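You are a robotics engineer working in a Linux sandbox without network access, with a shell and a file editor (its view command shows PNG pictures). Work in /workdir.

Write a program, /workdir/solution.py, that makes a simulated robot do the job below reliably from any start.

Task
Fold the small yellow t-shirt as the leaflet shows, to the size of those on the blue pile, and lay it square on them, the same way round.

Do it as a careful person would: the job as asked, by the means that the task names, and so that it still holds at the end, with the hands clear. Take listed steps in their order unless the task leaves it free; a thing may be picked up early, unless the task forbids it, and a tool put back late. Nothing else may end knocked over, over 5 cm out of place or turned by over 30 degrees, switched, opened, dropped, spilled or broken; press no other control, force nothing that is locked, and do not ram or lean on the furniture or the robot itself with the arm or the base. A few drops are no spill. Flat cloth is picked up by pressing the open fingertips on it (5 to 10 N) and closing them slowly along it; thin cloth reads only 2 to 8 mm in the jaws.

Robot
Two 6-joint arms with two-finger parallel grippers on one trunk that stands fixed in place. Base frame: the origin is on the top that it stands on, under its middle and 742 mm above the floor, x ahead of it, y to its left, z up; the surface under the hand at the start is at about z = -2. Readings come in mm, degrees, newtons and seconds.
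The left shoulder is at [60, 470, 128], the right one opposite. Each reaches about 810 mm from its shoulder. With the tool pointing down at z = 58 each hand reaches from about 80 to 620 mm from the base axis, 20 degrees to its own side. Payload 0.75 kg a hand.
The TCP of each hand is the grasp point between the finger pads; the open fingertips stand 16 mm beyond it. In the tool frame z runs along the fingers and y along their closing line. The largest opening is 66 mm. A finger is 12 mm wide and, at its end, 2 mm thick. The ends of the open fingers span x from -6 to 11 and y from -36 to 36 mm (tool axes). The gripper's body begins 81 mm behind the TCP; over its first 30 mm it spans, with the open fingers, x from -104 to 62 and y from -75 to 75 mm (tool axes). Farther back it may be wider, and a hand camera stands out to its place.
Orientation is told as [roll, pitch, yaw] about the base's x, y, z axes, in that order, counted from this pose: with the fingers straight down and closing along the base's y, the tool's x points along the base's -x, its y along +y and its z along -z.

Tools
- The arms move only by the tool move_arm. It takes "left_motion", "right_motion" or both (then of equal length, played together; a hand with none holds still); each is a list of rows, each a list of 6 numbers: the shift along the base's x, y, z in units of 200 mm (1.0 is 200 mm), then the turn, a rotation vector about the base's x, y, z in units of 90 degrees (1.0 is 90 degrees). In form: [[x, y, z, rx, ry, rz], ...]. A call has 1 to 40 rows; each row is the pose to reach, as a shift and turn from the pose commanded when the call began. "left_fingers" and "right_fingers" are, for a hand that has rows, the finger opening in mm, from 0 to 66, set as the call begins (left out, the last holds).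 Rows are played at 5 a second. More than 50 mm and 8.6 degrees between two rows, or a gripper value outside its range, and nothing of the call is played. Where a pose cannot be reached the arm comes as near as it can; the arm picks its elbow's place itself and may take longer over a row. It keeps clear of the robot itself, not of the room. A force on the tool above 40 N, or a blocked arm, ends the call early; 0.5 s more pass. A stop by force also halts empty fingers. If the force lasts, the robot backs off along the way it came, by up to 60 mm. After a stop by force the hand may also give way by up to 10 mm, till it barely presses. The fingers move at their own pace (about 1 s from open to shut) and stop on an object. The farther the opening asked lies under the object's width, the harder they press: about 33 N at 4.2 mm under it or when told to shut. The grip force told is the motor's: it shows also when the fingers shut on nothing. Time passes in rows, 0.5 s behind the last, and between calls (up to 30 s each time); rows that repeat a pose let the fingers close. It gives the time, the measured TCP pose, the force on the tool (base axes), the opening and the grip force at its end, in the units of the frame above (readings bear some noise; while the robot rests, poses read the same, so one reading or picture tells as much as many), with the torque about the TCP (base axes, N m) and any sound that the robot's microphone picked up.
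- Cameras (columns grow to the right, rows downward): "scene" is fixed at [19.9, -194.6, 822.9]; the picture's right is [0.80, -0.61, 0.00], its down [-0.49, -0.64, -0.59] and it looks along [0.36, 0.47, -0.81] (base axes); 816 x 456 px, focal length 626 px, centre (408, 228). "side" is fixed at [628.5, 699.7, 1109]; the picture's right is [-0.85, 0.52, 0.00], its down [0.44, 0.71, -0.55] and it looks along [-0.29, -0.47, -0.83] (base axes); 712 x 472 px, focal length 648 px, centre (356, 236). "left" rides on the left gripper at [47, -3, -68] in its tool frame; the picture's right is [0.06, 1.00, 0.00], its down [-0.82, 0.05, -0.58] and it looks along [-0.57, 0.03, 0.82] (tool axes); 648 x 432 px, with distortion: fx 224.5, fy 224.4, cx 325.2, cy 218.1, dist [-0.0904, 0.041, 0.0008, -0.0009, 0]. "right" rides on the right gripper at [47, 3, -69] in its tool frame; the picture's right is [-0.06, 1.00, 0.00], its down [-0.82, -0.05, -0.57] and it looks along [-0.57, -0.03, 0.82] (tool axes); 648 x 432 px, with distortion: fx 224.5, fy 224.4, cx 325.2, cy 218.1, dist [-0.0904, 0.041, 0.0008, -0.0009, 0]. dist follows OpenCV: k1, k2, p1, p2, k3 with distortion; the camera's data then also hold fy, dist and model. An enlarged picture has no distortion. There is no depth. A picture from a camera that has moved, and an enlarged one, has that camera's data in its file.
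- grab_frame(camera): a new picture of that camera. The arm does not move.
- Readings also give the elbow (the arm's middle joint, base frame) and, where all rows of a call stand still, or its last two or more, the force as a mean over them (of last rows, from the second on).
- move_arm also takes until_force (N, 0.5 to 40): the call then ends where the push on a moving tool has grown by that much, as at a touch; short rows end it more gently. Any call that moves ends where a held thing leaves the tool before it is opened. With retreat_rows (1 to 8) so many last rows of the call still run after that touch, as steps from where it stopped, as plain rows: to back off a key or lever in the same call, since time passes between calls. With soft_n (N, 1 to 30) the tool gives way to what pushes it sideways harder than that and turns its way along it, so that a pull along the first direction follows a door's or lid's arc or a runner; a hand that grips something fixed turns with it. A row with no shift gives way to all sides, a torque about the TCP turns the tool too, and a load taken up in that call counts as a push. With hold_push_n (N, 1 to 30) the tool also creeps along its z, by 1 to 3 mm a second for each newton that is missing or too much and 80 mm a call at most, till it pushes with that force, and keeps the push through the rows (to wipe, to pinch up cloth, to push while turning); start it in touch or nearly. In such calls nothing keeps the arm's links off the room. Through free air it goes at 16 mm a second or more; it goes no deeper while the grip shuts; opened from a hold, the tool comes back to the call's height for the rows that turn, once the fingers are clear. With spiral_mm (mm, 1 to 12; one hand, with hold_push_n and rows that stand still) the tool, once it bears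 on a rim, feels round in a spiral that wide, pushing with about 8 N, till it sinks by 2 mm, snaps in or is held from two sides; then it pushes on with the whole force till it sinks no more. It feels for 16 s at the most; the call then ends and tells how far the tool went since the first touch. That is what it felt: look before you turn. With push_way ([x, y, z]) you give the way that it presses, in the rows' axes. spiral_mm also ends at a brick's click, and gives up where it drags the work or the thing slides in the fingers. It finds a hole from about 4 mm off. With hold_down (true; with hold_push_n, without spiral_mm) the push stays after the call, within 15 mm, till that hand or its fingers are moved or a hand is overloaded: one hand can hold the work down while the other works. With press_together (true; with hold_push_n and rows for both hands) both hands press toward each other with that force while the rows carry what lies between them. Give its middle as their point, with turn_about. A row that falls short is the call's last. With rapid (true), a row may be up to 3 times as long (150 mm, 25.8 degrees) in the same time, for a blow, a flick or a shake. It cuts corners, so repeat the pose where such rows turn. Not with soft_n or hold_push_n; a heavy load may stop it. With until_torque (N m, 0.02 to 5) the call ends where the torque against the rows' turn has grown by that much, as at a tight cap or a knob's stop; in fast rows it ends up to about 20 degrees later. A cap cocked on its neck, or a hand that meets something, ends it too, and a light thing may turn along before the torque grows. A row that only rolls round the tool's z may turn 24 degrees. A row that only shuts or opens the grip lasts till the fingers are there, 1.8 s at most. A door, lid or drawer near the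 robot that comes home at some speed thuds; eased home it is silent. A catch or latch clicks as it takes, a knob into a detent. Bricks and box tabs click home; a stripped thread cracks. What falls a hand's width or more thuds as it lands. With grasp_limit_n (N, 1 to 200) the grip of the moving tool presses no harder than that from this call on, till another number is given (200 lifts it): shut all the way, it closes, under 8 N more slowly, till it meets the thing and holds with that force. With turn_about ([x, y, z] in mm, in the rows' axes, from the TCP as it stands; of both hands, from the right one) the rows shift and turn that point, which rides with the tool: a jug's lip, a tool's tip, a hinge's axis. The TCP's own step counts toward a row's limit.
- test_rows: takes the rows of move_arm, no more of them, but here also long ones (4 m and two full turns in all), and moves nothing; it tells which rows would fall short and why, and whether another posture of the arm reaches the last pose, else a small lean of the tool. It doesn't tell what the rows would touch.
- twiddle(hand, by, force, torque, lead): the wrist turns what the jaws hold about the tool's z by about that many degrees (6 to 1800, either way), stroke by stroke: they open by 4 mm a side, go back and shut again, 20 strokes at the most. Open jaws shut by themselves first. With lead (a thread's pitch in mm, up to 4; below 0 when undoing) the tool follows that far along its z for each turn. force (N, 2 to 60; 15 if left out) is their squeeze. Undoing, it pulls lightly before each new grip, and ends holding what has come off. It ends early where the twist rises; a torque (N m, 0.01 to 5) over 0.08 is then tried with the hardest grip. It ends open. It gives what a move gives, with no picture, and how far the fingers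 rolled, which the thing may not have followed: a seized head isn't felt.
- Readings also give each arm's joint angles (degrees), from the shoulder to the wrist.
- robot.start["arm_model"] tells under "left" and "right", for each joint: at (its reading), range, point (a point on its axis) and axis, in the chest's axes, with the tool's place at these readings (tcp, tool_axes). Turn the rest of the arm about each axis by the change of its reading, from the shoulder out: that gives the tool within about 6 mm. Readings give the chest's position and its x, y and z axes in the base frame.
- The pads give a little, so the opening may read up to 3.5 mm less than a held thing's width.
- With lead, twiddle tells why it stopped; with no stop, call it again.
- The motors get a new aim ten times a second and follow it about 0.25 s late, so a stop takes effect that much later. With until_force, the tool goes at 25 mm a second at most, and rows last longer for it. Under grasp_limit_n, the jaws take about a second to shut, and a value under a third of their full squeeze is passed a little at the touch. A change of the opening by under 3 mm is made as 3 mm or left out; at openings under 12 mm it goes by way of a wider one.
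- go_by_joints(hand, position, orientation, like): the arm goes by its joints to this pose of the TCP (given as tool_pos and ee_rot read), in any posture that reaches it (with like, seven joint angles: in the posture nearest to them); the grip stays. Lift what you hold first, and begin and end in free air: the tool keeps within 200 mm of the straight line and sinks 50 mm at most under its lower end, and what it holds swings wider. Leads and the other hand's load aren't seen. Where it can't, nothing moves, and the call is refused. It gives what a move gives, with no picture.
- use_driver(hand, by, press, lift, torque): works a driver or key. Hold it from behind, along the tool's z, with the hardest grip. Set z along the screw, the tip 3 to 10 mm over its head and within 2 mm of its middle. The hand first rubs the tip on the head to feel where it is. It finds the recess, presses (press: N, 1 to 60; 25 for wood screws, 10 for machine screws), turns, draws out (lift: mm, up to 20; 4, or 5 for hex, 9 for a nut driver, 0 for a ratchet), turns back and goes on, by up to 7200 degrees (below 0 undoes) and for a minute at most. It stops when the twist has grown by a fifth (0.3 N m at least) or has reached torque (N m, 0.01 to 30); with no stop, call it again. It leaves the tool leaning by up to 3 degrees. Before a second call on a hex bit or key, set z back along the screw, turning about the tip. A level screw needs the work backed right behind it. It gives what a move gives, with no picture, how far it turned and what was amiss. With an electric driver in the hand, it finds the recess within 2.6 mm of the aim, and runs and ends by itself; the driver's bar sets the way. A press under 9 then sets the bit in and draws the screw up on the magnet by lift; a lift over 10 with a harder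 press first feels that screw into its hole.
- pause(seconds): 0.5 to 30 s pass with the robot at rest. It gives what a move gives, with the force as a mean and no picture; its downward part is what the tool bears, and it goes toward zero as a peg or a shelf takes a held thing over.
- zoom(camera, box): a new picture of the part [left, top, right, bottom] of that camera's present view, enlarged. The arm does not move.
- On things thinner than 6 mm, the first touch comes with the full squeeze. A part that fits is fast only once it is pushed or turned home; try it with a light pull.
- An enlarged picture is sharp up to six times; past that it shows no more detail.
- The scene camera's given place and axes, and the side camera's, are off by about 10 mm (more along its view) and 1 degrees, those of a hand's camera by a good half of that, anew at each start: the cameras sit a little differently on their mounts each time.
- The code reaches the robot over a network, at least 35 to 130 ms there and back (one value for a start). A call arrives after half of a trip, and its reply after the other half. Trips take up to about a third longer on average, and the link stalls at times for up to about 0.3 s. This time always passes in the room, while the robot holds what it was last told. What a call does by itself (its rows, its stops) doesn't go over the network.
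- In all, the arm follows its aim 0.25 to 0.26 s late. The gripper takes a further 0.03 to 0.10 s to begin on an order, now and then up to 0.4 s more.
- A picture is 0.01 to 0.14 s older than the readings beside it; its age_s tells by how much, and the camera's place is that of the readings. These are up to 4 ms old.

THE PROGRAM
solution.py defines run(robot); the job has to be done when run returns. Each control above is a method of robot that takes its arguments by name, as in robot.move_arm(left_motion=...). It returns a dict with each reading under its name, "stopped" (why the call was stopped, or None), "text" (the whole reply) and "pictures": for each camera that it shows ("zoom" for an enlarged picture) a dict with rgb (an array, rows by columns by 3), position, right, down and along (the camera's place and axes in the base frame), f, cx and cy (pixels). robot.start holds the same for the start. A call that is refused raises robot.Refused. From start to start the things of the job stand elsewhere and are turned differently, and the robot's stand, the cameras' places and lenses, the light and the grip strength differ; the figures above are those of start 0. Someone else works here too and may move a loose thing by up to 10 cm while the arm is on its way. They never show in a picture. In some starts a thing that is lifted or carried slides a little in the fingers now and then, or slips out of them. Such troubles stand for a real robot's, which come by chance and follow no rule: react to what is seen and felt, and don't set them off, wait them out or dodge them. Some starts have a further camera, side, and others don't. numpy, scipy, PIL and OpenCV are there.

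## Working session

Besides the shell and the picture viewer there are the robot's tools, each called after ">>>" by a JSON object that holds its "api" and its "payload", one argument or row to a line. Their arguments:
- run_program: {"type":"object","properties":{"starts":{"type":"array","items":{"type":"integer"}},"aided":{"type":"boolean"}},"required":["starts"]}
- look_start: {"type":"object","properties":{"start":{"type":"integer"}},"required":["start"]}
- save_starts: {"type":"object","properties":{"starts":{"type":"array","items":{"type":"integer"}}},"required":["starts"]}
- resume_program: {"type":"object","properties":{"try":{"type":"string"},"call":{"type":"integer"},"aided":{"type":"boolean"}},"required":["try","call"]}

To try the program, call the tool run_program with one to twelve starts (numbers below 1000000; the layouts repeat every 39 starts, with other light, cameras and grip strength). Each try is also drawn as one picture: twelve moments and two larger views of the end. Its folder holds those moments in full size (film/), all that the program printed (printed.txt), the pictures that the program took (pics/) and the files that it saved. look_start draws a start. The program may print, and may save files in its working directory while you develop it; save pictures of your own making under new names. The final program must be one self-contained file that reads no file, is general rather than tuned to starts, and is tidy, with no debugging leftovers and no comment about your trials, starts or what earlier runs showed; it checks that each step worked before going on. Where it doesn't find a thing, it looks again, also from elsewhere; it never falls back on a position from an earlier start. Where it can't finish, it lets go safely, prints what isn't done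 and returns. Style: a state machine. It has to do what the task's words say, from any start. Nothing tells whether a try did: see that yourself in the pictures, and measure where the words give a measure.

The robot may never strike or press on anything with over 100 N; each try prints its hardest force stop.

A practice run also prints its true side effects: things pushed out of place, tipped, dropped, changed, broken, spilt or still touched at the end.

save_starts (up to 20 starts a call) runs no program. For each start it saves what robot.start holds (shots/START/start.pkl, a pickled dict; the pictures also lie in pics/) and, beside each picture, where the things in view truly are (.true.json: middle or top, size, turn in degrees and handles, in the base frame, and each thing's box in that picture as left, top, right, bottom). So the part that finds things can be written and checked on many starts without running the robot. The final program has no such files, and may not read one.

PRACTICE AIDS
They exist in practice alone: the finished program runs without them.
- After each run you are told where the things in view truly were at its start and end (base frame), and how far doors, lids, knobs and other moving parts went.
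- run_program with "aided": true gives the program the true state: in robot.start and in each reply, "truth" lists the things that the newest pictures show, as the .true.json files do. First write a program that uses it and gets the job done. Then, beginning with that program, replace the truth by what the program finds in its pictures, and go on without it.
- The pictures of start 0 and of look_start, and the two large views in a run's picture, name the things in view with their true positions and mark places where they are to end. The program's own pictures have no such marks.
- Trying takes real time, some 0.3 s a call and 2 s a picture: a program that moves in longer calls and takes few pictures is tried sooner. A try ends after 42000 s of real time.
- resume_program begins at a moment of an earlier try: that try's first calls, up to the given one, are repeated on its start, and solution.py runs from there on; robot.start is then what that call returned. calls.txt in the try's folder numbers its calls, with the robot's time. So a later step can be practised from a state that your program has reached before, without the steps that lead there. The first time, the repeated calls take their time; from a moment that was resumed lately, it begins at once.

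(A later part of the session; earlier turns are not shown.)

```bash
cd /workdir && wc -l src/*.py && cat src/80_job.py | sed -n 1,460p
```

```text
    62 src/10_head.py
    88 src/20_kin.py
   126 src/30_view.py
   135 src/40_calib.py
   176 src/45_plan.py
    94 src/50_arms.py
   133 src/60_cloth.py
   124 src/65_room.py
   201 src/70_hands.py
   130 src/75_places.py
   752 src/80_job.py
  2021 total

# ---------------------------------------------------------------- the job

# The left hand's poses for the first look (the right's are mirrored): place, yaw, lean and its bearing.
FIRST_LOOKS = [((230, 250, 380), 0, 0, 0), ((290, 230, 330), 70, 10, 0), ((185, 235, 330), -60, 3, 0),
               ((220, 170, 280), -110, 10, 0), ((200, 200, 300), 0, 18, 90), ((170, 190, 280), 110, 10, 0),
               ((200, 190, 200), 30, 20, 0), ((230, 190, 300), 0, -12, 0)]
MOST_ROUNDS = 12

Sight = namedtuple("Sight", "cloth image views")
Grasp = namedtuple("Grasp", "point ridge")

# Laying the shirt down with two hands: the fingers' opening for the pinch, the widest gap between the
# hands, how far the shirt hangs down, how much of it is trailed out flat, and the fingers' lean at the end.
Lay = namedtuple("Lay", "opening gap hang trail lean")
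SPREAD, FLAT = Lay(36, 470, 310, 310, 0.0), Lay(32, 298, 410, 415, 0.4)

# A fold: the fingers' opening, the arc's rise as a share of its radius, and the height and the opening
# at which the fingers let go.
Fold = namedtuple("Fold", "opening rise height release")


def first_possible(attempt, options):
    """What the attempt gives for the first of the options that the arms can do."""
    for option in options:
        try:
            return attempt(option)
        except NoWay:
            continue
    raise NoWay("the arms can do it in none of the ways")


def abreast(middle, across, gap, z, ridges, strict, lean=(0.0, 0.0)):
    """Stops for two hands that hold an edge between them; across is the bearing from right to left."""
    return {hand: Stop(at_height(middle + SIDE[hand] * gap / 2 * heading(across), z), ridges[hand] + across, strict,
                       False, lean) for hand in HANDS}


def by_hand(stops):
    return {hand: [pair[hand] for pair in stops] for hand in stops[0]}


def leftward(v):
    """The bearing of the line from the right hand to the left, counted so that it passes through +y."""
    return np.pi / 2 + wrap(bearing(v) - np.pi / 2)


class Job:
    """The state machine. Each state is a method that does one step, checks it and names the next state."""

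    def __init__(self, robot):
        self.robot, self.hands = robot, Hands(robot)
        self.planner, self.arms = self.hands.planner, self.hands.arms
        self.leaflet = self.leaflet_home = self.pile = self.sight = self.hem = None
        self.pile_top, self.far_edge, self.rounds = 0.0, Frame((600, 0), 0.0), 0
        self.room, self.places, self.steps, self.failures = None, {}, [], 0
        self.last_held, self.last_lay, self.tail, self.folded = [], None, None, []
        self.undone = "the shirt is not spread out"

    def run(self):
        state = self.look_around
        while state:
            if state != self.assess:
                self.steps.append(state)
            try:
                following = state()
                state, self.failures = following, self.failures * (state == self.assess)
            except (Trouble, self.robot.Refused) as trouble:
                state, self.failures = self.recover(state, trouble), self.failures + 1

    # ------------------------------------------------------------ getting to know the table

    def look_from(self, looks, take):
        views = []
        for point, yaw, lean, toward in looks:
            ways = {}
            for hand in HANDS:
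                place = np.multiply(point, [1, SIDE[hand], 1])
                outward = azimuth(hand, place)
                axes = tool_axes(outward + SIDE[hand] * yaw * DEG, lean * DEG, outward + SIDE[hand] * toward * DEG)
                ways[hand] = [inverse(hand, place, axes)]
            self.hands.go(ways, OPEN, step=80)
            views += [take(hand) for hand in HANDS]
        return views

    def look_around(self):
        """Calibrates the hands' cameras, and finds the leaflet, the pile and the table."""
        hands = self.hands
        views = self.look_from(FIRST_LOOKS, self.arms.view)
        for hand in HANDS:
            own = [view for view in views if view.hand == hand]
            hands.fingers[hand], hands.white[hand] = finger_mask(own), table_white(own)
            for view in own:
                view.clear, view.white = ~grown(hands.fingers[hand], 3), hands.white[hand]
        errors, points = calibrate(views, hands.fingers)
        if len(points) < 50:
            raise Trouble("the pictures do not agree")
        self.arms.errors = errors
        for view in views:
            view.correct(errors[view.hand])
        self.pile = find_pile(views, 30.0)
        self.pile_top = self.pile and height_of(self.pile, points)
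        if self.pile_top is None:
            raise Trouble("the pile is not found")
        self.set_leaflet(find_leaflet(views, points, 0.0))
        self.look_at_pile()
        self.feel_table(is_yellow(mosaic(views, ROOM, 10.0)))
        self.set_leaflet(find_leaflet(views, points, self.planner.table))
        if self.leaflet is None:
            self.far_edge = find_far_edge(views, self.planner.table)
        return self.make_room

    def set_leaflet(self, frame):
        """Without a leaflet ahead, the hands keep out of the unseen room behind the robot."""
        self.leaflet = frame
        self.planner.things["leaflet"] = (leaflet_box(frame, self.planner.table) if frame else
                                          Box(np.array([-300, 0, 120]), np.eye(3), (200, 400, 150)))

    def set_pile(self, pile):
        self.pile, self.planner.things["pile"] = pile, pile_box(pile, self.pile_top + 5)

    def look_at_pile(self):
        for most_dent in (15, 15, 40):
            known = self.places and self.pile
            pile = (find_pile([self.view_of_pile()], self.pile_top, known)
                    or find_pile(self.look_from(FIRST_LOOKS[:4], self.hands.view), self.pile_top, known))
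            if pile:
                moved = norm(middle_of(pile) - middle_of(self.pile))
                self.set_pile(pile)
                if moved < 25 and pile.dent < most_dent:
                    return
        raise Trouble("the pile is not found")

    def watch_pile(self, views):
        """Chooses the places anew if these views show all of the pile, and somewhere else."""
        with contextlib.suppress(Trouble):
            pile = find_pile(views, self.pile_top, self.pile)
            whole = pile and max(abs(pile.length - self.pile.length), abs(pile.width - self.pile.width), pile.dent) < 18
            if whole and norm(middle_of(pile) - middle_of(self.pile)) > 20:
                self.set_pile(self.pile._replace(frame=pile.frame))
                self.choose_places()

    def view_of_pile(self):
        middle = at_height(middle_of(self.pile), self.pile_top)
        nearer = "left" if middle[1] > 0 else "right"

        def view(option):
            hand, distance, quarters = option
            posture = looking(hand, middle, distance, self.pile.frame.angle + quarters * np.pi / 2)
            if self.planner.clearance(hand, body(hand, posture, OPEN)) < 15:
                raise NoWay("no room for the camera")
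            self.hands.travel({hand: [posture], OTHER[hand]: [parked(OTHER[hand])]}, OPEN)
            return self.hands.view(hand)

        return first_possible(view, itertools.product((nearer, OTHER[nearer]), (400, 360, 320), (1, -1, 0, 2)))

    def feel_table(self, shirt):
        """Each hand touches the bare table at a free spot."""
        room = Places(self.planner, Frame((370, 0), 0.0))
        free = np.minimum.reduce([room.tall, room.low + 30, ROOM.cell * ndimage.distance_transform_edt(~shirt) + 30])
        ways = {}
        for hand in HANDS:
            score = np.minimum(free, 90) - 0.1 * norm(ROOM.xy - [260, SIDE[hand] * 190])
            spot = ROOM.xy.reshape(-1, 2)[np.argmax(score - 100 * (SIDE[hand] * ROOM.xy[..., 1] < 110))]
            ways[hand] = [Stop(at_height(spot, self.pile_top - 30), azimuth(hand, spot), 1.0, True)]
        self.hands.press({hand: path[0] for hand, path in self.hands.plan_anew(ways, 30)[0].items()}, 30)
        self.hands.level = {hand: self.hands.tips(hand)[2] for hand in HANDS}
        self.planner.table = np.mean(list(self.hands.level.values()))
        self.hands.nudge(dict.fromkeys(HANDS, 80 * UP))

    def choose_places(self):
        self.room = Places(self.planner, self.far_edge)
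        collar_far = self.pile.frame.along[0] < 0
        self.places = {"rope": self.room.for_rope(), "spread": self.room.for_spread(collar_far),
                       "flat": self.room.for_flat(collar_far, self.pile.frame.origin[1] > 0)}

    def make_room(self):
        """Sets the leaflet back for the time being if the shirt could not lie flat before it."""
        self.choose_places()
        if self.leaflet:
            now, back, cost = self.leaflet, Frame((515, self.leaflet.origin[1]), 0.0), self.places["flat"][0].cost
            self.set_leaflet(back)
            self.choose_places()
            self.set_leaflet(now)
            if cost - self.places["flat"][0].cost > 0.8:
                self.leaflet_home = self.leaflet_home or now
                self.slide_leaflet(back)
            self.choose_places()
        return self.assess

    def look_at_leaflet(self):
        views = []
        for looks in ([FIRST_LOOKS[4], FIRST_LOOKS[6], FIRST_LOOKS[7]], FIRST_LOOKS[:3]):
            views += self.look_from(looks, self.hands.view)
            frame = find_leaflet(views, points_in_space(views), self.planner.table)
            if frame:
                return self.set_leaflet(frame)
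        raise Trouble("the leaflet is not found")

    def slide_leaflet(self, goal):
        """Takes the leaflet by its two side edges and slides it there, or as far as it goes lightly."""
        frames = [Frame(x[:2], x[2]) for x in np.linspace([*self.leaflet.origin, self.leaflet.angle],
                                                          [*goal.origin, goal.angle], 5)]

        def way(hand, dip, skew, roll):
            finger = turn([0, 0, SIDE[hand] * skew]) @ [0, -SIDE[hand] * np.cos(dip), -np.sin(dip)]
            side = roll * unit(np.cross([1, 0, 0], finger))
            tool = np.column_stack([side, np.cross(finger, side), finger])
            path = []
            for frame, back in [(frames[0], 95), *((frame, 0) for frame in frames), (frames[-1], 70)]:
                card = spin(2, frame.angle) @ spin(1, CARD_LEAN)
                point = card @ ([0, SIDE[hand] * (CARD_HALF_WIDTH - 32), 105] - back * finger)
                path.append(inverse(hand, at_height(frame.origin, self.planner.table) + point, card @ tool))
            path = np.array(path)
            gap = self.planner.clearance(hand, body(hand, path[:1], 50)).min()
            return (min(joint_room(path).min(), 0.2) - 0.3 * skew - 0.02 * max(0, 10 - gap)
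                    - 0.1 * abs(np.diff(path, axis=0)).max()), path

        paths = {hand: max((way(hand, dip * DEG, skew * DEG, roll) for dip in (22, 32) for skew in (0, 8, 16, 24)
                            for roll in (1, -1)), key=lambda found: found[0])[1] for hand in HANDS}
        paths = {hand: np.clip(path, JOINT_LOW, JOINT_HIGH) for hand, path in paths.items()}
        self.hands.travel({hand: [shifted(hand, path[0], [-90, 0, 70]), path[0]] for hand, path in paths.items()}, 56)
        try:
            self.hands.go({hand: path[1:2] for hand, path in paths.items()}, step=20)
            self.hands.nudge(dict.fromkeys(HANDS, 0), 0, grasp_limit_n=14)
            held = self.leaflet.local(self.hands.middle())
            self.hands.go({hand: path[2:-1] for hand, path in paths.items()}, step=20, until_force=13)
            angle = bearing(self.hands.tips("left") - self.hands.tips("right")) - np.pi / 2
            self.set_leaflet(Frame(Frame(self.hands.middle(), angle).place(-held), angle))
        finally:
            self.hands.nudge(dict.fromkeys(HANDS, 0), 50, grasp_limit_n=200)
            self.hands.go({hand: [shifted(hand, self.arms.joints(hand), extra - 75 * self.arms.aim(hand)[1][:, 2])
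                                  for extra in ([0, 0, 0], [-100, 0, 80])] for hand in HANDS})
        self.hands.travel({hand: [parked(hand)] for hand in HANDS}, OPEN)
        self.look_at_leaflet()

    # ------------------------------------------------------------ spreading the shirt out

    def look(self, height=4.0):
        """The shirt from above, looked for farther afield if it is not in the middle."""
        views, aside = [], -40 * np.sign(self.pile.frame.origin[1])
        for x, y in ((245, 155), (330, 400), (180, 170)):
            self.hands.travel({hand: [looking(hand, np.array([x, aside + SIDE[hand] * y, 0]), 450,
                                              -SIDE[hand] * np.pi / 2)] for hand in HANDS}, OPEN)
            views += [self.hands.view(hand) for hand in HANDS]
            mask, seen = self.shirt_in(views, self.planner.table + height)
            if mask.sum() > 4000 and ((grown(mask, 3) & ~seen).sum() < 50 or len(views) == 6):
                self.sight = Sight(Outline(MAP, mask), mosaic(views, MAP, self.planner.table + height), views)
                self.watch_pile(views)
                return self.sight.cloth
        raise Trouble("the shirt is not found")

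    def shirt_in(self, views, z):
        """The cells of the map that are yellow in all the views that show them well, and those shown."""
        mask, seen = True, False
        for view in views:
            image, clear = view.colours(MAP, z)
            clear &= unit(view.position - at_height(MAP.xy, z))[..., 2] > 0.62
            mask, seen = mask & (is_yellow(image) | ~clear), seen | clear
        if self.leaflet:
            u, v = np.moveaxis(self.leaflet.local(MAP.xy), -1, 0)
            mask &= (u < 70) | (abs(v) > 1.3 * CARD_HALF_WIDTH)
        return grown(ndimage.binary_fill_holes(grown(largest_part(grown(mask & seen, -1)), 7)), -6), seen

    def print_shows(self, below=np.inf):
        """Whether the print on the chest shows, no farther from the hem than this."""
        inner = grown(self.sight.cloth.mask, -4) & (self.hem.local(MAP.xy)[..., 0] < below)
        foreign = ~is_yellow(self.sight.image) & (self.sight.image[..., 2] > 0.22)
        return grown(inner & foreign, -1).sum() > 25

    def assess(self):
        """Looks at how the shirt lies and chooses the step that opens it further."""
        self.rounds += 1
        if self.rounds > MOST_ROUNDS:
            return self.finish
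        self.undone, self.folded = "the shirt is not spread out", []
        cloth = self.look()
        self.hem, likeness = find_hem(cloth)
        if self.failures > 1:
            return self.string_out
        if likeness < 0.77 or cloth.area < 85000:
            if likeness > 0.62 and self.stitches_show() and self.steps[-3:].count(self.lay_by_hem) < 2:
                return self.lay_by_hem
            return self.spread_by_ends if self.far_pairs() else self.string_out
        right_way_round = self.hem.along @ self.pile.frame.along < 0
        if self.print_shows(self.hem.local(cloth.rim)[:, 0].max() - 40) == right_way_round:
            return self.turn_over
        if right_way_round and self.lies_flat():
            return self.assess if self.make_way(need_of_side(self.pile_side(), False), 4.0) else self.fold_side
        return self.spread_by_sleeves if self.steps[-2:] == [self.lay_by_hem] * 2 else self.lay_by_hem

    def stitches_show(self):
        """Whether a darker line runs inside the edge taken for the hem."""
        cloth = self.sight.cloth
        u, v = self.hem.local(cloth.points).T
        depth = np.where((u < 45) & (abs(v) < 120), cloth.field[cloth.mask], 0)
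        green = self.sight.image[cloth.mask][:, 1]
        shade = np.log([np.median(np.r_[green[abs(depth - inset) < 1.5], 0] + 0.02) for inset in range(6, 28, 2)])
        return ((shade[:-6] + shade[6:]) / 2 - shade[3:-3]).max() > 0.04

    def lies_flat(self):
        """Whether the shoulders lie where they should, as far as they are on the table."""
        shoulders = self.hem.place(both_sides(along_polyline(HALF_BODY[1:], 15)))
        over_edge = np.maximum(0, self.far_edge.local(shoulders)[:, 0])
        return (self.sight.cloth.depth(shoulders) + over_edge).min() > -25

    def ground(self, hand, point, reach=8):
        """The height of what cloth lies on around this point: the table, the pile or an arm's foot plate."""
        boxes = [self.planner.things["pile"], *(box for box in ROBOT_PARTS if box.half[2] < 20)]
        return max([self.hands.level[hand], *(box.middle[2] + box.half[2] for box in boxes
                                              if box_distance(box, at_height(point, box.middle[2])) < reach)])

    def on_cloth(self, hand, grasp, strict=1.0, lean=(0.0, 0.0)):
        return Stop(at_height(grasp.point, self.ground(hand, grasp.point)), grasp.ridge, strict, True, lean)

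    def pinch(self, paths, opening):
        cloth = self.sight.cloth
        nearest = {hand: cloth.rim[norm(cloth.rim - forward(hand, path[0])[0][:2]).argmin()]
                   for hand, path in paths.items()}
        return self.hands.pinch(paths, opening, {hand: cloth.inward(point)[0] for hand, point in nearest.items()})

    def corner(self, tip):
        inward = self.sight.cloth.inward(tip)[0]
        inset = min((14, 26, 38), key=lambda inset: self.crowded(tip + inset * inward) + 3 * inset)
        return Grasp(tip + inset * inward, bearing(inward))

    def crowded(self, point):
        room = min(ROOM.sample(np.minimum(self.room.tall, self.room.low), point),
                   *(norm(point - SHOULDER[hand][:2]) - 150 for hand in HANDS))
        return min(200.0, 5 * max(0.0, 22 - room))

    def sleeve_tips(self):
        """The outermost corners of the sleeves, by the hand on whose side they lie."""
        cloth, hem = self.sight.cloth, self.hem
        sides = {hand: SIDE[hand] * np.sign(hem.across[1]) for hand in HANDS}
        return {hand: self.corner(cloth.farthest(side * hem.across + 0.4 * hem.along, hem.place((300, side * 200)), 130))
                for hand, side in sides.items()}

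    def far_pairs(self):
        """Pairs of sharp corners so far apart that they are ends of the shirt, other than those last held."""
        pairs, least = [], 375 if self.last_lay else 410
        corners = [(self.corner(tip), share) for tip, share in self.sight.cloth.tips()]
        for (a, share_a), (b, share_b) in itertools.permutations(corners, 2):
            span, leftness = norm(a.point - b.point), unit(a.point - b.point)[1]
            again = sum(min(norm(a.point - held), norm(b.point - held)) < 70 for held in self.last_held) == 2
            if span > least and not again and leftness > -0.2:
                cost = 400 * (share_a + share_b) + self.crowded(a.point) + self.crowded(b.point) - span - 20 * leftness
                pairs.append((cost, {"left": a, "right": b}))
        return [pair for _, pair in sorted(pairs, key=lambda found: found[0])]

    def rope_stops(self, hand, start, ridge, place):
        """Lifts the shirt clear from the start and draws it out along the table."""
        side = place.left * SIDE[hand]
        reach = place.frame.place((0, -270 * side)) - SHOULDER[hand][:2]
        too_far = max(0.0, norm(reach) - 615)
        top = at_height(SHOULDER[hand][:2] + reach - too_far * unit(reach), 535)
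        end = at_height(place.frame.place((0, (too_far + 265) * side)), 40)
        self.last_held, self.last_lay, self.tail = [], None, top[:2]
        return [Stop(point, ridge, 0.02) for point in [*between(start, top, 7), top, *between(top, end, 9)]]

    def hang_from(self, grasps):
        """Hangs the shirt from the first of these corners in reach and lays it down lengthwise, away from the pile."""
        first = "left" if self.pile.frame.origin[1] < 0 else "right"

        def plan(option):
            grasp, hand, place = option
            down = self.on_cloth(hand, grasp, 0.5)
            above = down.point + 70 * UP
            stops = [down, Stop(above, grasp.ridge, 0.5), *self.rope_stops(hand, above, grasp.ridge, place)]
            return self.hands.plan_anew({hand: stops}, 36)[0]

        paths = first_possible(plan, itertools.product(grasps, (first, OTHER[first]), self.places["rope"][:3]))
        self.hands.go(self.pinch(paths, 36), step=70)
        self.hands.let_go(paths)
        return self.assess

    def string_out(self):
        """Takes the corner that sticks out most, or that hung lowest, so that an end of the shirt comes out."""
        cloth = self.sight.cloth
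        tips = sorted(cloth.tips(), key=lambda tip: self.crowded(self.corner(tip[0]).point) + (
            -norm(tip[0] - cloth.core()) if self.tail is None else 300 * tip[1] + norm(tip[0] - self.tail)))
        return self.hang_from([self.corner(tip) for tip, _ in tips[max(0, self.failures - 2):] + tips])

    def turn_over(self):
        """Takes the sleeve next to the pile over to the other side, which turns the shirt face down."""
        return self.hang_from([self.sleeve_tips()["left" if self.pile.frame.origin[1] > 0 else "right"]])

    def lay_stops(self, place, ridges, gap, lay):
        """Lowers the hanging shirt so that it trails behind the hands and ends flat at the place."""
        flat = max(24, lay.hang - lay.trail + 20)
        track = [*np.linspace((lay.trail + 50, lay.hang + 50), (38, flat), 10), (8, 9)]
        pairs = [abreast(place.frame.place((u, 0)), leftward(place.left * place.frame.across), gap,
                         self.planner.table + z, ridges, 0.1 if z > 150 else 1.0, lay.lean * place.frame.along * (z < 150))
                 for u, z in track]
        for hand, stop in itertools.chain(*(pair.items() for pair in pairs)):
            stop.point[2] = max(stop.point[2], self.ground(hand, stop.point, 25) + 9)
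        return pairs

    def plan_lift(self, grasps, place, gap, lay, lean=(0.0, 0.0)):
        """Plans the whole of picking up two corners, drawing them apart and laying the shirt at the place."""
        line = grasps["left"].point - grasps["right"].point
        start = np.r_[grasps["right"].point + line / 2, leftward(line), min(gap, norm(line)), 70]
        end = np.r_[place.frame.place((lay.trail + 20, 0)), leftward(place.left * place.frame.across), gap, lay.hang + 50]
        ridges = {hand: grasps[hand].ridge - start[2] for hand in HANDS}
        shares = np.linspace(0, 1, 7)[:, None] ** [1.6, 1.6, 1.3, 1, 0.8]
        stops = [{hand: self.on_cloth(hand, grasps[hand], 1.0, lean) for hand in HANDS}]
        stops += [abreast(x[:2], *x[2:], ridges, 0.1) for x in start + shares * (end - start)]
        stops += self.lay_stops(place, ridges, lay.gap, lay)
        paths = self.hands.plan_anew(by_hand(stops), lay.opening)[0]
        return {hand: path[:9] for hand, path in paths.items()}, ridges, place

    def lay_down(self, place, ridges, gap, lay):
        stops = self.lay_stops(place, ridges, gap, lay)
        self.hands.go(self.hands.plan_on(by_hand(stops)), step=60)
        self.hands.settle({hand: stop.point for hand, stop in stops[-1].items()})
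        self.last_held = [self.hands.tips(hand)[:2] for hand in HANDS]
        self.last_lay, self.tail = lay, place.frame.place((lay.trail + 100, 0))
        self.hands.let_go(HANDS)
        return self.assess

    def spread_by_ends(self):
        return self.spread(self.far_pairs()[:4])

    def spread_by_sleeves(self):
        return self.spread([self.sleeve_tips()])

    def spread(self, pairs):
        """Hangs the shirt between the first of these pairs of corners in reach and lays it down broadside."""
        def plan(option):
            grasps, place = option
            return self.plan_lift(grasps, place, min(norm(grasps["left"].point - grasps["right"].point) - 15, 420), SPREAD)

        try:
            paths, ridges, place = first_possible(plan, itertools.product(pairs, self.places["spread"][:8]))
        except NoWay:
            return self.string_out
        paths = self.pinch(paths, SPREAD.opening)
        self.hands.go({hand: [*path[:-1], 0.85 * path[-2] + 0.15 * path[-1]] for hand, path in paths.items()}, step=70)
        self.hands.draw_apart({hand: path[-1] for hand, path in paths.items()})
        return self.lay_down(place, ridges, min(self.hands.gap() + 2, SPREAD.gap), SPREAD)

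    def lay_by_hem(self):
        """Hangs the shirt from the hem's corners and lays it flat, the same side up."""
        cloth, hem, grasps = self.sight.cloth, self.hem, {}
        for hand in HANDS:
            side = SIDE[hand] * np.sign(hem.across[1])
            outward = unit(side * hem.across - hem.along)
            corner = cloth.farthest(outward, hem.place((0, side * HALF_HEM)), 45)
            grasps[hand] = Grasp(corner - self.HEM_INSET * outward, hem.angle + side * self.HEM_SLANT)
        try:
            paths, ridges, place = first_possible(
                lambda place: self.plan_lift(grasps, place, FLAT.gap - 20, FLAT, self.HEM_LEAN * hem.along), self.places["flat"][:5])
        except NoWay:
            return self.spread_by_sleeves
        paths = self.pinch(paths, FLAT.opening)
        gap = min(self.hands.gap() + 12, FLAT.gap)
        self.hands.go({hand: path[:-1] for hand, path in paths.items()}, step=70)
        return self.lay_down(place, ridges, gap, FLAT)

    # ------------------------------------------------------------ folding
```

```bash
cd /workdir && sed -n 460,900p src/80_job.py; cat exp/par.py exp/rest.py exp/e12.py exp/devjob.py exp/devtail.py mk.sh
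```

```text
    # ------------------------------------------------------------ folding

    def arc(self, hand, start, end, fold, ridge):
        """Stops that take a pinched edge over from start to end."""
        half, level = (end - start) / 2, self.hands.level[hand]
        return [Stop(at_height(start + half * (1 - np.cos(angle)),
                               level + fold.height * angle / np.pi + (35 + fold.rise * norm(half)) * np.sin(angle)),
                     ridge, 1.0, False, (0.6 * np.cos(angle) - 0.3) * unit(half)) for angle in between(0, np.pi, 8)]

    def share_out(self, points, way, opening):
        """Joint paths for the easiest way to share out these points among the hands."""
        plans = []
        for hands in itertools.permutations(HANDS, len(points)):
            try:
                paths, cost = self.hands.plan_anew({hand: way(hand, point) for hand, point in zip(hands, points)}, opening)
            except NoWay:
                continue
            plans.append((cost, {hand: paths[hand] for hand in hands}))
        if not plans:
            raise NoWay("the hands cannot get at the shirt where it lies")
        return min(plans, key=lambda plan: plan[0])[1]

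    def plan_fold(self, moves, way, fold):
        ridge = bearing(normal(way))
        paths = self.share_out(moves, lambda hand, move: [
            self.on_cloth(hand, Grasp(move[0], ridge), 3.0), *self.arc(hand, *move, fold, ridge)], fold.opening)
        return paths, dict(zip(paths, moves))

    def fold_over(self, options, way, fold):
        """Folds the cloth that way by the first of these sets of moves, from where to where, that is in reach."""
        hands = self.hands
        paths, moves = first_possible(lambda moves: self.plan_fold(moves, way, fold), options)
        self.pinch(paths, fold.opening)
        arcs = {}
        for hand, (start, end) in moves.items():
            miss = hands.tips(hand)[:2] - start
            arcs[hand] = self.arc(hand, start + miss, end + miss - 2 * (miss @ way) * way, fold, hands.ridge(hand))
        hands.go(hands.plan_on(arcs), step=35)
        hands.settle({hand: stops[-1].point for hand, stops in arcs.items()})
        self.snap2()
        hands.let_uncurl(paths, fold.release, way)

    def draw(self, now, goal, low, high):
        """Draws what lies between these corners of a frame to the goal, pressed at two places of its leading edge."""
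        middle = (low + high) / 2
        way = unit(now.local(goal.place(middle)) - middle)
        rim = along_polyline([low, (high[0], low[1]), high, (low[0], high[1]), low], 4)
        ahead, aside = (rim - middle) @ way, (rim - middle) @ normal(way)
        frames = [Frame(x[:2], x[2]) for x in np.linspace(
            [*now.place(middle), now.angle], [*goal.place(middle), now.angle + wrap(goal.angle - now.angle)], 4)]

        track = np.stack([frame.place(rim - middle) for frame in frames], 1)
        ahead -= 8 * (short_of(35, self.room.low, track) + short_of(30, self.room.tall, track))

        def plan(back):
            spots = [rim[np.argmax(ahead - 4 * abs(aside - side * max(64, 0.76 * aside.max())))] - middle - back * way
                     for side in (1, -1)]
            return self.share_out(spots, lambda hand, spot: [
                self.on_cloth(hand, Grasp(frame.place(spot + k * np.sign(spot @ normal(way)) * normal(way)),
                                          frame.angle + bearing(way)), 0.2) for k, frame in enumerate(frames)], 36)

        self.hands.drag(first_possible(plan, (0, 35)), 36)

    def make_way(self, need, worth=0.7):
        """Draws the shirt to where the next step has more room, if there is such a place."""
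        goal = self.room.better(self.hem, need, worth)
        if goal is None:
            return False
        try:
            self.draw(self.hem, goal, need.body.min(0) + (25, 28), need.body.max(0) - (50, 28))
        except NoWay:
            return False
        self.hem = goal
        return True

    def pile_side(self):
        return np.sign(self.hem.local(self.pile.frame.origin)[1])

    def cuff(self, side):
        """Where to pinch the sleeve's end, clear of the things around it."""
        cloth = self.sight.cloth
        u, v = self.hem.local(cloth.rim).T
        room = ROOM.sample(np.minimum(self.room.tall, self.room.low + 10), cloth.rim)
        return cloth.inside(cloth.rim[np.argmax(side * v - 0.2 * abs(u - 335)
                                                - 1.5 * np.maximum(0, 22 - room))], 10)

    def side_move(self, point, side):
        """From a place on the side or its sleeve to its mirror image, a little outward to keep the edge taut."""
        u, v = self.hem.local(point)
        along, slack = (10, 38 + max(0, abs(v) - 205) / 2) if u > 200 else (-4, 31)
        return point, self.hem.place((u + along, side * (self.pile.width + slack) - v))

    def fold_side(self):
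        """Folds one side in by the hem's corner and the cuff, beginning with the side next to the pile."""
        self.undone = "the sides are not folded in"
        cloth, hem = self.sight.cloth, self.hem
        side = -self.folded[0] if self.folded else self.pile_side()
        corner = self.side_move(cloth.inside(hem.place((28, side * HALF_HEM)), 8), side)
        sleeve = np.linspace(self.cuff(side), hem.place((335, side * 150)), 4)
        self.fold_over([[self.side_move(point, side), corner] for point in sleeve], -side * hem.across, self.SIDE_FOLD)
        self.folded.append(side)
        return self.check_side

    def find_folded(self):
        """Finds the shirt's frame anew from its creases and its straight edges."""
        cloth = self.look(7)
        rim = [along_polyline([(0, -60), (0, 60)], 12)]
        for side in (1, -1):
            v, end = (self.pile.width / 2, 380) if side in self.folded else (HALF_HEM + 3, 220)
            rim.append(along_polyline([(20, side * v), (end, side * v)], 12))
        self.hem, depths = cloth.fit(self.hem, np.concatenate(rim), 1.0)
        if np.median(abs(depths)) > 8:
            raise Trouble("the side did not fold straight")
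        return cloth

    def check_side(self):
        cloth = self.find_folded()
        u, v = self.hem.local(cloth.rim).T
        if (self.folded[-1] * v).max() > self.pile.width / 2 + 22 and self.steps[-4:].count(self.tuck_in) < 2:
            return self.tuck_in
        if self.make_way(NEED_OF_HEM if len(self.folded) == 2 else need_of_side(-self.folded[0], True)):
            self.find_folded()
        return self.fold_hem if len(self.folded) == 2 else self.fold_side

    def tuck_in(self):
        """Lays in what still sticks out on the side just folded."""
        cloth, side = self.sight.cloth, self.folded[-1]
        point = cloth.inside(cloth.rim[np.argmax(side * self.hem.local(cloth.rim)[:, 1])], 8)
        u = self.hem.local(point)[0]
        end = self.hem.place((325, -35 * side) if u > 270 else (u, 35 * side))
        self.fold_over([[(point, end)]], -side * self.hem.across, self.SIDE_FOLD)
        return self.check_side

    def fold_hem(self):
        self.undone = "the hem is not folded up"
        cloth, hem, moves = self.sight.cloth, self.hem, []
        self.strip = fit_block(cloth, self.hem.angle)
        u, v = hem.local(cloth.rim).T
        at_hem, at_collar = v[u < 25], v[abs(u - 360) < 10]
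        half = np.clip(np.ptp(at_hem) / 2 - 16, 58, 68)
        for side in (1, -1):
            start = cloth.inside(hem.place((0, (at_hem.min() + at_hem.max()) / 2 + side * half)), 9)
            moves.append((start, hem.place((np.clip(u.max(), 424, 436) - self.HEM_SHORT - hem.local(start)[0],
                                            (at_collar.min() + at_collar.max()) / 2 + side * (half + 4)))))
        self.fold_over([moves], hem.along, self.HEM_FOLD)
        self.make_way(NEED_OF_PACKET)
        return self.carry_to_pile

    # ------------------------------------------------------------ laying it on the pile

    def carry_stops(self, packet, held):
        """Stops that hang the packet up by these two places of its frame and lay it on the pile the other side up."""
        pile, top, frame = self.pile.frame, self.pile_top, packet.frame
        left = np.sign(frame.across[1])
        first, last = leftward(left * frame.across), leftward(-left * pile.across)
        (hang, off), (uneven, gap) = np.mean(held, 0), held[0] - held[1]
        gap, ridges, high, stops = max(122, abs(gap) - 3), dict.fromkeys(HANDS, 0.0), top + hang + 35, []
        for share in (0.15, 0.45, 0.75, 1):
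            stops.append(abreast(frame.place((hang - 0.7 * hang * share ** 1.5, off)), first, gap, high * share,
                                 ridges, 2.0, (0.8 * share - 0.6) * frame.along))
        begin, end = frame.place((0.3 * hang, off)), pile.place((self.TOUCH, -off))
        for x in between([*begin, first], [*end, last], 5):
            clear_of_mast = np.sqrt(max(0, 1 - (x[1] / 210) ** 2)) * 150
            stops.append(abreast(np.array([max(x[0], clear_of_mast or x[0]), x[1]]), x[2], gap, high, ridges, 2.0,
                                 -0.5 * pile.along))
        for share in np.linspace(0, 1, 8):
            u = self.TOUCH + (hang + self.BEYOND - self.TOUCH) * share
            z = top + hang - 5 - (hang - 5 - self.END) * share ** 1.25
            stops.append(abreast(pile.place((u, -off)), last, gap, z, ridges, 3.0, -0.6 * pile.along))
        for pair, lying in zip(stops, np.r_[np.zeros(9), np.linspace(0, 1, 8)]):
            for hand, stop in pair.items():
                stop.point[:] += (SIDE[hand] * uneven / 2 * at_height(lying * pile.along, 1 - lying)
                                  + (self.hands.level[hand] - self.planner.table) * UP)
        return by_hand(stops)

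    def carry_to_pile(self):
        """Hangs the packet from all layers of its collar end, which keeps its folds shut, and lays it on the pile."""
        self.look_at_pile()
        hands, cloth = self.hands, self.look(10)
        packet = self.packet = fit_block(cloth, self.hem.angle)
        if not self.has_size(packet, 12, 22):
            raise Trouble("the folds did not give the pile's size")
        self.undone = "the shirt is not on the pile"
        frame, opening = packet.frame, np.clip(packet.length - 174, self.CARRY_OPENING, OPEN)
        u, v = frame.local(cloth.rim).T

        def plan(across):
            held = np.array([(u[abs(v - place) < 8].max(initial=packet.length - 35) + 6 - opening, place)
                             for place in np.sign(frame.across[1]) * np.array(across)])
            grips = {hand: Stop(at_height(frame.place(place + (opening / 2, 0)), hands.level[hand] + 4),
                                frame.angle + np.pi / 2, 3.0, True, slope=-0.15 * frame.along)
                     for hand, place in zip(HANDS, held)}
            ways = self.carry_stops(packet, held)
            return hands.plan_anew({hand: [grips[hand]._replace(yaw=way[0].yaw), *way] for hand, way in ways.items()},
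                                   opening)[0]

        paths = first_possible(plan, [(64, -64), (69, -69), (40, -70), (70, -40)])
        paths = hands.pinch(paths, opening, dict.fromkeys(HANDS, -frame.along))
        ways = self.carry_stops(packet, frame.local([
            hands.tips(hand) + opening / 2 * hands.jaws_toward(hand, -frame.along) for hand in HANDS]))
        for begin, end, step in ((0, 10, 45), (10, 17, 30)):
            hands.go({hand: [shifted(hand, q, stop.point - forward(hand, q)[0])
                             for q, stop in zip(path[begin:end], ways[hand][begin:])]
                      for hand, path in paths.items()}, step=step)
            hands.settle({hand: way[end - 1].point for hand, way in ways.items()}, 3)
            self.snap()
        hands.let_uncurl(HANDS, OPEN, self.pile.frame.along)
        return self.check_pile

    def has_size(self, packet, longer, margin):
        return max(abs(packet.length - longer - self.pile.length), abs(packet.width - self.pile.width),
                   1.5 * packet.bulge) < margin

    def check_pile(self):
        """Measures the shirt on the pile and chooses what is still to be put right."""
        view, z = self.view_of_pile(), self.pile_top + 20
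        self.sight = Sight(Outline(MAP, convex(self.shirt_in([view], z)[0])), mosaic([view], MAP, z), [view])
        self.set_pile(pile_under(view, self.pile, self.pile_top))
        packet = self.packet = fit_block(self.sight.cloth, self.pile.frame.angle)
        since = list(itertools.takewhile(lambda step: step != self.carry_to_pile, reversed(self.steps)))
        if not self.print_shows() or not self.has_size(packet, -10, 35):
            return self.take_off
        if self.uncurl not in since:
            return self.uncurl
        off = abs(self.pile.frame.local(corners_of(packet)) - self.pile.frame.local(corners_of(self.pile))).max()
        if off > self.SQUARE and since.count(self.square_up) < 2:
            return self.square_up
        self.undone = None
        return self.finish

    def on_packet(self, local, slope):
        """A stop for pressing on the shirt on the pile with the jaws lengthwise."""
        frame = self.packet.frame
        return Stop(at_height(frame.place(local), self.pile_top + 12), frame.angle + np.pi / 2, 3.0, True,
                    slope=slope * frame.along)

    def uncurl(self):
        """Holds the chest down with one finger of each hand and strokes the collar end flat with the other."""
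        hands, along = self.hands, self.packet.frame.along
        paths = first_possible(lambda across: self.share_out(
            across, lambda hand, v: [self.on_packet((self.packet.length - self.BEHIND, v), self.SLOPE)], 40), [(60, -60), (0,), (45,), (-45,)])
        hands.press({hand: path[0] for hand, path in paths.items()}, 12)
        hands.keep_one_finger(paths, OPEN, along)
        self.arms.play({hand: [shifted(hand, self.arms.joints(hand), at_height(on * along, rise))
                               for on, rise in self.LEAVE] for hand in paths})
        return self.check_pile

    def square_up(self):
        """Takes the shirt by its folded end and draws that to the pile's end."""
        hands, frame = self.hands, self.packet.frame
        paths = first_possible(lambda across: self.share_out([across], lambda hand, v: [self.on_packet((12, v), 0.0)], 36),
                               (0, 30, -30, 55, -55))
        hands.press({hand: path[0] for hand, path in paths.items()}, 36)
        hands.keep_one_finger(paths, 0, frame.along)
        shift = self.pile.frame.place(((self.pile.length - self.packet.length) / 2, 0)) - frame.origin
        goals = {hand: hands.tips(hand) + at_height(shift, 14.0) for hand in paths}
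        hands.nudge({hand: (give(hand, goal) + 16) * UP for hand, goal in goals.items()})
        hands.settle(goals, 4)
        hands.let_uncurl(paths, 40, -frame.along)
        return self.check_pile

    def take_off(self):
        """Lifts the shirt off the pile to fold it anew."""
        self.undone, self.tail = "the shirt is not folded neatly", None
        return self.string_out

    # ------------------------------------------------------------ ending

    def recover(self, state, trouble):
        """Puts down whatever is held and gets the hands clear, so that the job can go on from a new look."""
        print("%s: %s" % (state.__name__, str(trouble)[:60]))
        hands = self.hands
        try:
            holders = sorted((hand for hand in hands.holding if self.arms.opening(hand) >= 0.5),
                             key=lambda hand: SIDE[hand] * self.pile.frame.origin[1])[:1]
            hands.holding = set(holders)
            hands.let_go([hand for hand in HANDS if hand not in holders])
            for hand in holders:
                hands.travel({OTHER[hand]: [parked(OTHER[hand])]})
                hands.go(first_possible(lambda place: hands.plan_on(
                    {hand: self.rope_stops(hand, hands.tips(hand) + 30 * UP, 0.0, place)}), self.places["rope"][:4]), step=70)
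                hands.let_go([hand])
        except (Trouble, self.robot.Refused):
            hands.holding = set()
            self.arms.play({hand: [shifted(hand, self.arms.joints(hand), 40 * UP)] for hand in HANDS}, 30)
        return self.assess if self.places else None

    def finish(self):
        if self.leaflet_home:
            self.look_at_leaflet()
            self.slide_leaflet(self.leaflet_home)
        self.hands.travel({hand: [parked(hand)] for hand in HANDS}, OPEN)


class Par(Job):
    SIDE_FOLD=Fold(32,.5,18,50); HEM_FOLD=Fold(32,.6,30,50); CARRY_OPENING=52; TOUCH=-25; BEYOND=-2; END=25
    HEM_SHORT=62; SQUARE=7; BEHIND=58; SLOPE=.17; LEAVE=((0,15),(10,35),(15,70))
    def snap2(s):
        note('  tools',*[(np.int_(100*s.arms.pose(h)[1][:,2]),np.int_(100*s.arms.pose(h)[1][:,1])) for h in HANDS]); [s.hands.view(h) for h in HANDS if s.HANDSNAP]
    HANDSNAP=False; HEM_INSET=11; HEM_SLANT=np.pi/4; HEM_LEAN=.4
    def snap(s):
        s.snap2(); s.robot.shirt(); note('  on pile',[np.int_([*s.pile.frame.local(s.hands.tips(h)),s.hands.tips(h)[2]-s.pile_top]) for h in HANDS])
    def blk(s,name,b,ref=None,*more):
        note('BLOCK',name,np.int_(b.frame.origin if ref is None else ref.local(b.frame.origin)),round(wrap(b.frame.angle-(ref.angle if ref else 0))/DEG,1),np.int_(b[1:]),*more)
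    def profile(s,name,frame,us):
        u,v=frame.local(s.sight.cloth.rim).T
        note('NOTE',name,*[np.int_([f(v[abs(u-x)<6],initial=0) for x in us]) for f in (np.max,np.min)],np.int_([u.min(),u.max()]))
    def find_folded(s):
        try: return Job.find_folded(s)
        finally: s.profile('side %s'%np.int_(s.folded),s.hem,(10,60,130,200,270,330,380))
    def fold_hem(s):
        try: return Job.fold_hem(s)
        finally: hasattr(s,'strip') and s.blk('strip',s.strip)
    def make_way(s,*a):
        f=s.hem; r=Job.make_way(s,*a); g=s.hem
        if r: note('NOTE slide',np.int_(f.origin),round(f.angle/DEG),'to',np.int_(g.origin),round(g.angle/DEG))
        return r
    def carry_to_pile(s):
        try: return Job.carry_to_pile(s)
        finally: hasattr(s,'packet') and s.blk('packet',s.packet)
    def look_at_pile(s):
        Job.look_at_pile(s); note('NOTE pile',*s.blue())
    def blue(s):
        return np.int_([*middle_of(s.pile),s.pile.frame.angle/DEG]),*[np.int_([*t['centre'][:2],t['yaw']+90]) for t in sorted(getattr(s.robot,'truth',[]),key=lambda t:-t['centre'][2]) if 'blue' in t['name']]
    def check_pile(s):
        try: n=Job.check_pile(s)
        finally: s.show(s.sight.image)
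        s.blk('laid',s.packet,s.pile.frame,*s.blue(),[round(t['top_z']-s.pile_top) for t in s.robot.truth if 'yellow' in t['name']],n.__name__); return n
import re as _re
def restore(s,run):
    d='/workdir/runs/'+run; cal=_pk.load(open(d+'/cal.pkl','rb')); s.arms.errors,s.hands.white,s.hands.fingers=cal[:3]
    t=[l for l in open(d+'/notes.txt') if l.startswith('places')][-1].replace('np.float64','').replace('None','0 0 0'); x=[float(v) for v in _re.findall(r'-?\d+\.?\d*',t[t.index('level'):])]
    s.hands.level=dict(left=x[0],right=x[1]); s.planner.table=(x[0]+x[1])/2
    s.pile=Block(Frame(np.array(x[2:4])-x[5]/2*heading(x[4]*DEG),x[4]*DEG),*x[5:9]); s.pile_top=x[9]; s.planner.things['pile']=pile_box(s.pile,s.pile_top+5)
    s.set_leaflet(Frame(x[10:12],x[12]*DEG) if x[10] else None); s.far_edge=Frame((600 if x[10] else 450,0),0.); s.choose_places()
    for h in HANDS:
        p,A=s.arms.command[h]; s.arms.doubt[h]=5.
STARTS=[1366,1369,1371,1376,1377,1385,1370,1388,1395,1372,1367,1382]
class Dev(Par):
    def __init__(s,r):
        global MOST_ROUNDS; MOST_ROUNDS=8
        Par.__init__(s,r); k=STARTS.index(START) if START in STARTS else 0
        s.END=[22,42][k%2]; s.BEYOND=[-2,-7][k%2]; s.SLOPE=[.1,.22][(k//2)%2]; s.HEM_SHORT=[58,66,62][k%3]
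        note('NOTE end',s.END,'slope',s.SLOPE,'short',s.HEM_SHORT)
    def take_off(s): return s.finish
    def recover(s,state,t):
        n=Par.recover(s,state,t)
        if state.__name__ in('uncurl','square_up'): return s.check_pile
        return s.finish if state.__name__ in('check_pile','carry_to_pile') else None if state.__name__=='finish' else n

class DevLog(Dev):
    def show(s,im):
        n=s.robot.n; cv2.imwrite(f'o{n:03d}.png',np.uint8(np.clip(im[::-1,::-1,::-1]*210,0,255))[30:470,40:-60]); keep(f'o{n:03d}',(s.robot.shirt(),np.float16(im)))
    def look(s,*a):
        c=Dev.look(s,*a); s.show(s.sight.image); return c
    def choose_places(s):
        Dev.choose_places(s); note('places',{k:(v[0].frame.origin,round(v[0].frame.angle/DEG),round(v[0].cost,1)) for k,v in s.places.items()},'level',s.hands.level,'pile',s.pile.frame.place((s.pile.length/2,0)),round(s.pile.frame.angle/DEG),np.array([*s.pile[1:],s.pile_top]),'leaflet',s.leaflet and (s.leaflet.origin,round(s.leaflet.angle/DEG)))
        keep('cal',(s.arms.errors,s.hands.white,s.hands.fingers,None))
    def assess(s):
        n=Dev.assess(s); h,l=find_hem(s.sight.cloth); note('ROUND',s.rounds,'area',int(s.sight.cloth.area),'like',round(l,2),'len',h and h.local(s.sight.cloth.rim).max(0),'print',h and s.print_shows(),'->',n.__name__); return n
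    def recover(s,state,t):
        note('TROUBLE',state.__name__,t,_tb.format_exc().split('\n')[3:-2:2] if isinstance(t,NoWay) else ''); return Dev.recover(s,state,t)
def run(robot): DevLog(robot).run()

# ======== development only
import pickle as _pk, time as _tm, os as _os, sys as _sys, traceback as _tb
np.set_printoptions(precision=1,suppress=True,linewidth=220)
START=int(_os.getcwd().split('start')[-1].split('_')[0]) if 'start' in _os.getcwd() else 0
_LOG=[]
def note(*a):
    with open('notes.txt','a') as f: print(*a,file=f)
def keep(name,obj): _pk.dump(obj,open(name+'.pkl','wb'))
class Proxy:
    def __init__(s,r): s.r=r; s.start=r.start; s.Refused=r.Refused; s.t0=_tm.time(); s.truth=r.start.get('truth',[]); s.n=0
    def __getattr__(s,name):
        def call(**kw):
            o=getattr(s.r,name)(**kw); s.n+=1
            pics=o.get('pictures') or {}
            for c,p in pics.items(): cv2.imwrite(f'c{s.n:03d}_{c}.png',np.ascontiguousarray(p['rgb'][...,::-1]),[cv2.IMWRITE_PNG_COMPRESSION,1])
            _LOG.append((name,kw,{**o,'pictures':{c:{k:v for k,v in p.items() if k!='rgb'} for c,p in pics.items()}}))
            if o.get('truth'): s.truth=o['truth']
            if name=='move_arm':
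                hs=[h for h in HANDS if h+'_motion' in kw]
                note(f"#{s.n} {o['time']:.1f}s/{_tm.time()-s.t0:.0f} rows {len(kw[hs[0]+'_motion'])}",*[f"{h[0]}:{read_pose(o,h)[0].round().astype(int)} F{np.array(o[h+'_ft_force'])} w{o[h+'_gripper_width']}/{o[h+'_finger_force']:.0f}" for h in hs],(o['stopped'] or '')[:70])
                for l in o['text'].split('\n'):
                    if not any(k in l for k in('left_','right_','chest','time:','joints allow','stopped in')): note('   !!',l)
            elif pics: note(f'#{s.n} pic',*pics)
            return o
        return call
    def shirt(s):
        for t in s.truth:
            if 'yellow' in t['name']:
                note('  truth own',np.int_(t['own_corners']).tolist(),'neck',t['neck'],'open',t['lies_open'],'top',t['top_z'],{k:v for k,v in t.items() if k not in('own_corners','neck','lies_open','top_z','name','centre','corners','box')}); return t
_run=run
def run(robot):
    p=Proxy(robot)
    try: _run(p)
    except Exception: note(_tb.format_exc()); print(_tb.format_exc()[-90:])
    finally: keep('log',_LOG)
#!/bin/sh
cat src/[0-9]*.py exp/par.py exp/rest.py exp/$1.py exp/devjob.py exp/devtail.py > solution.py
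```

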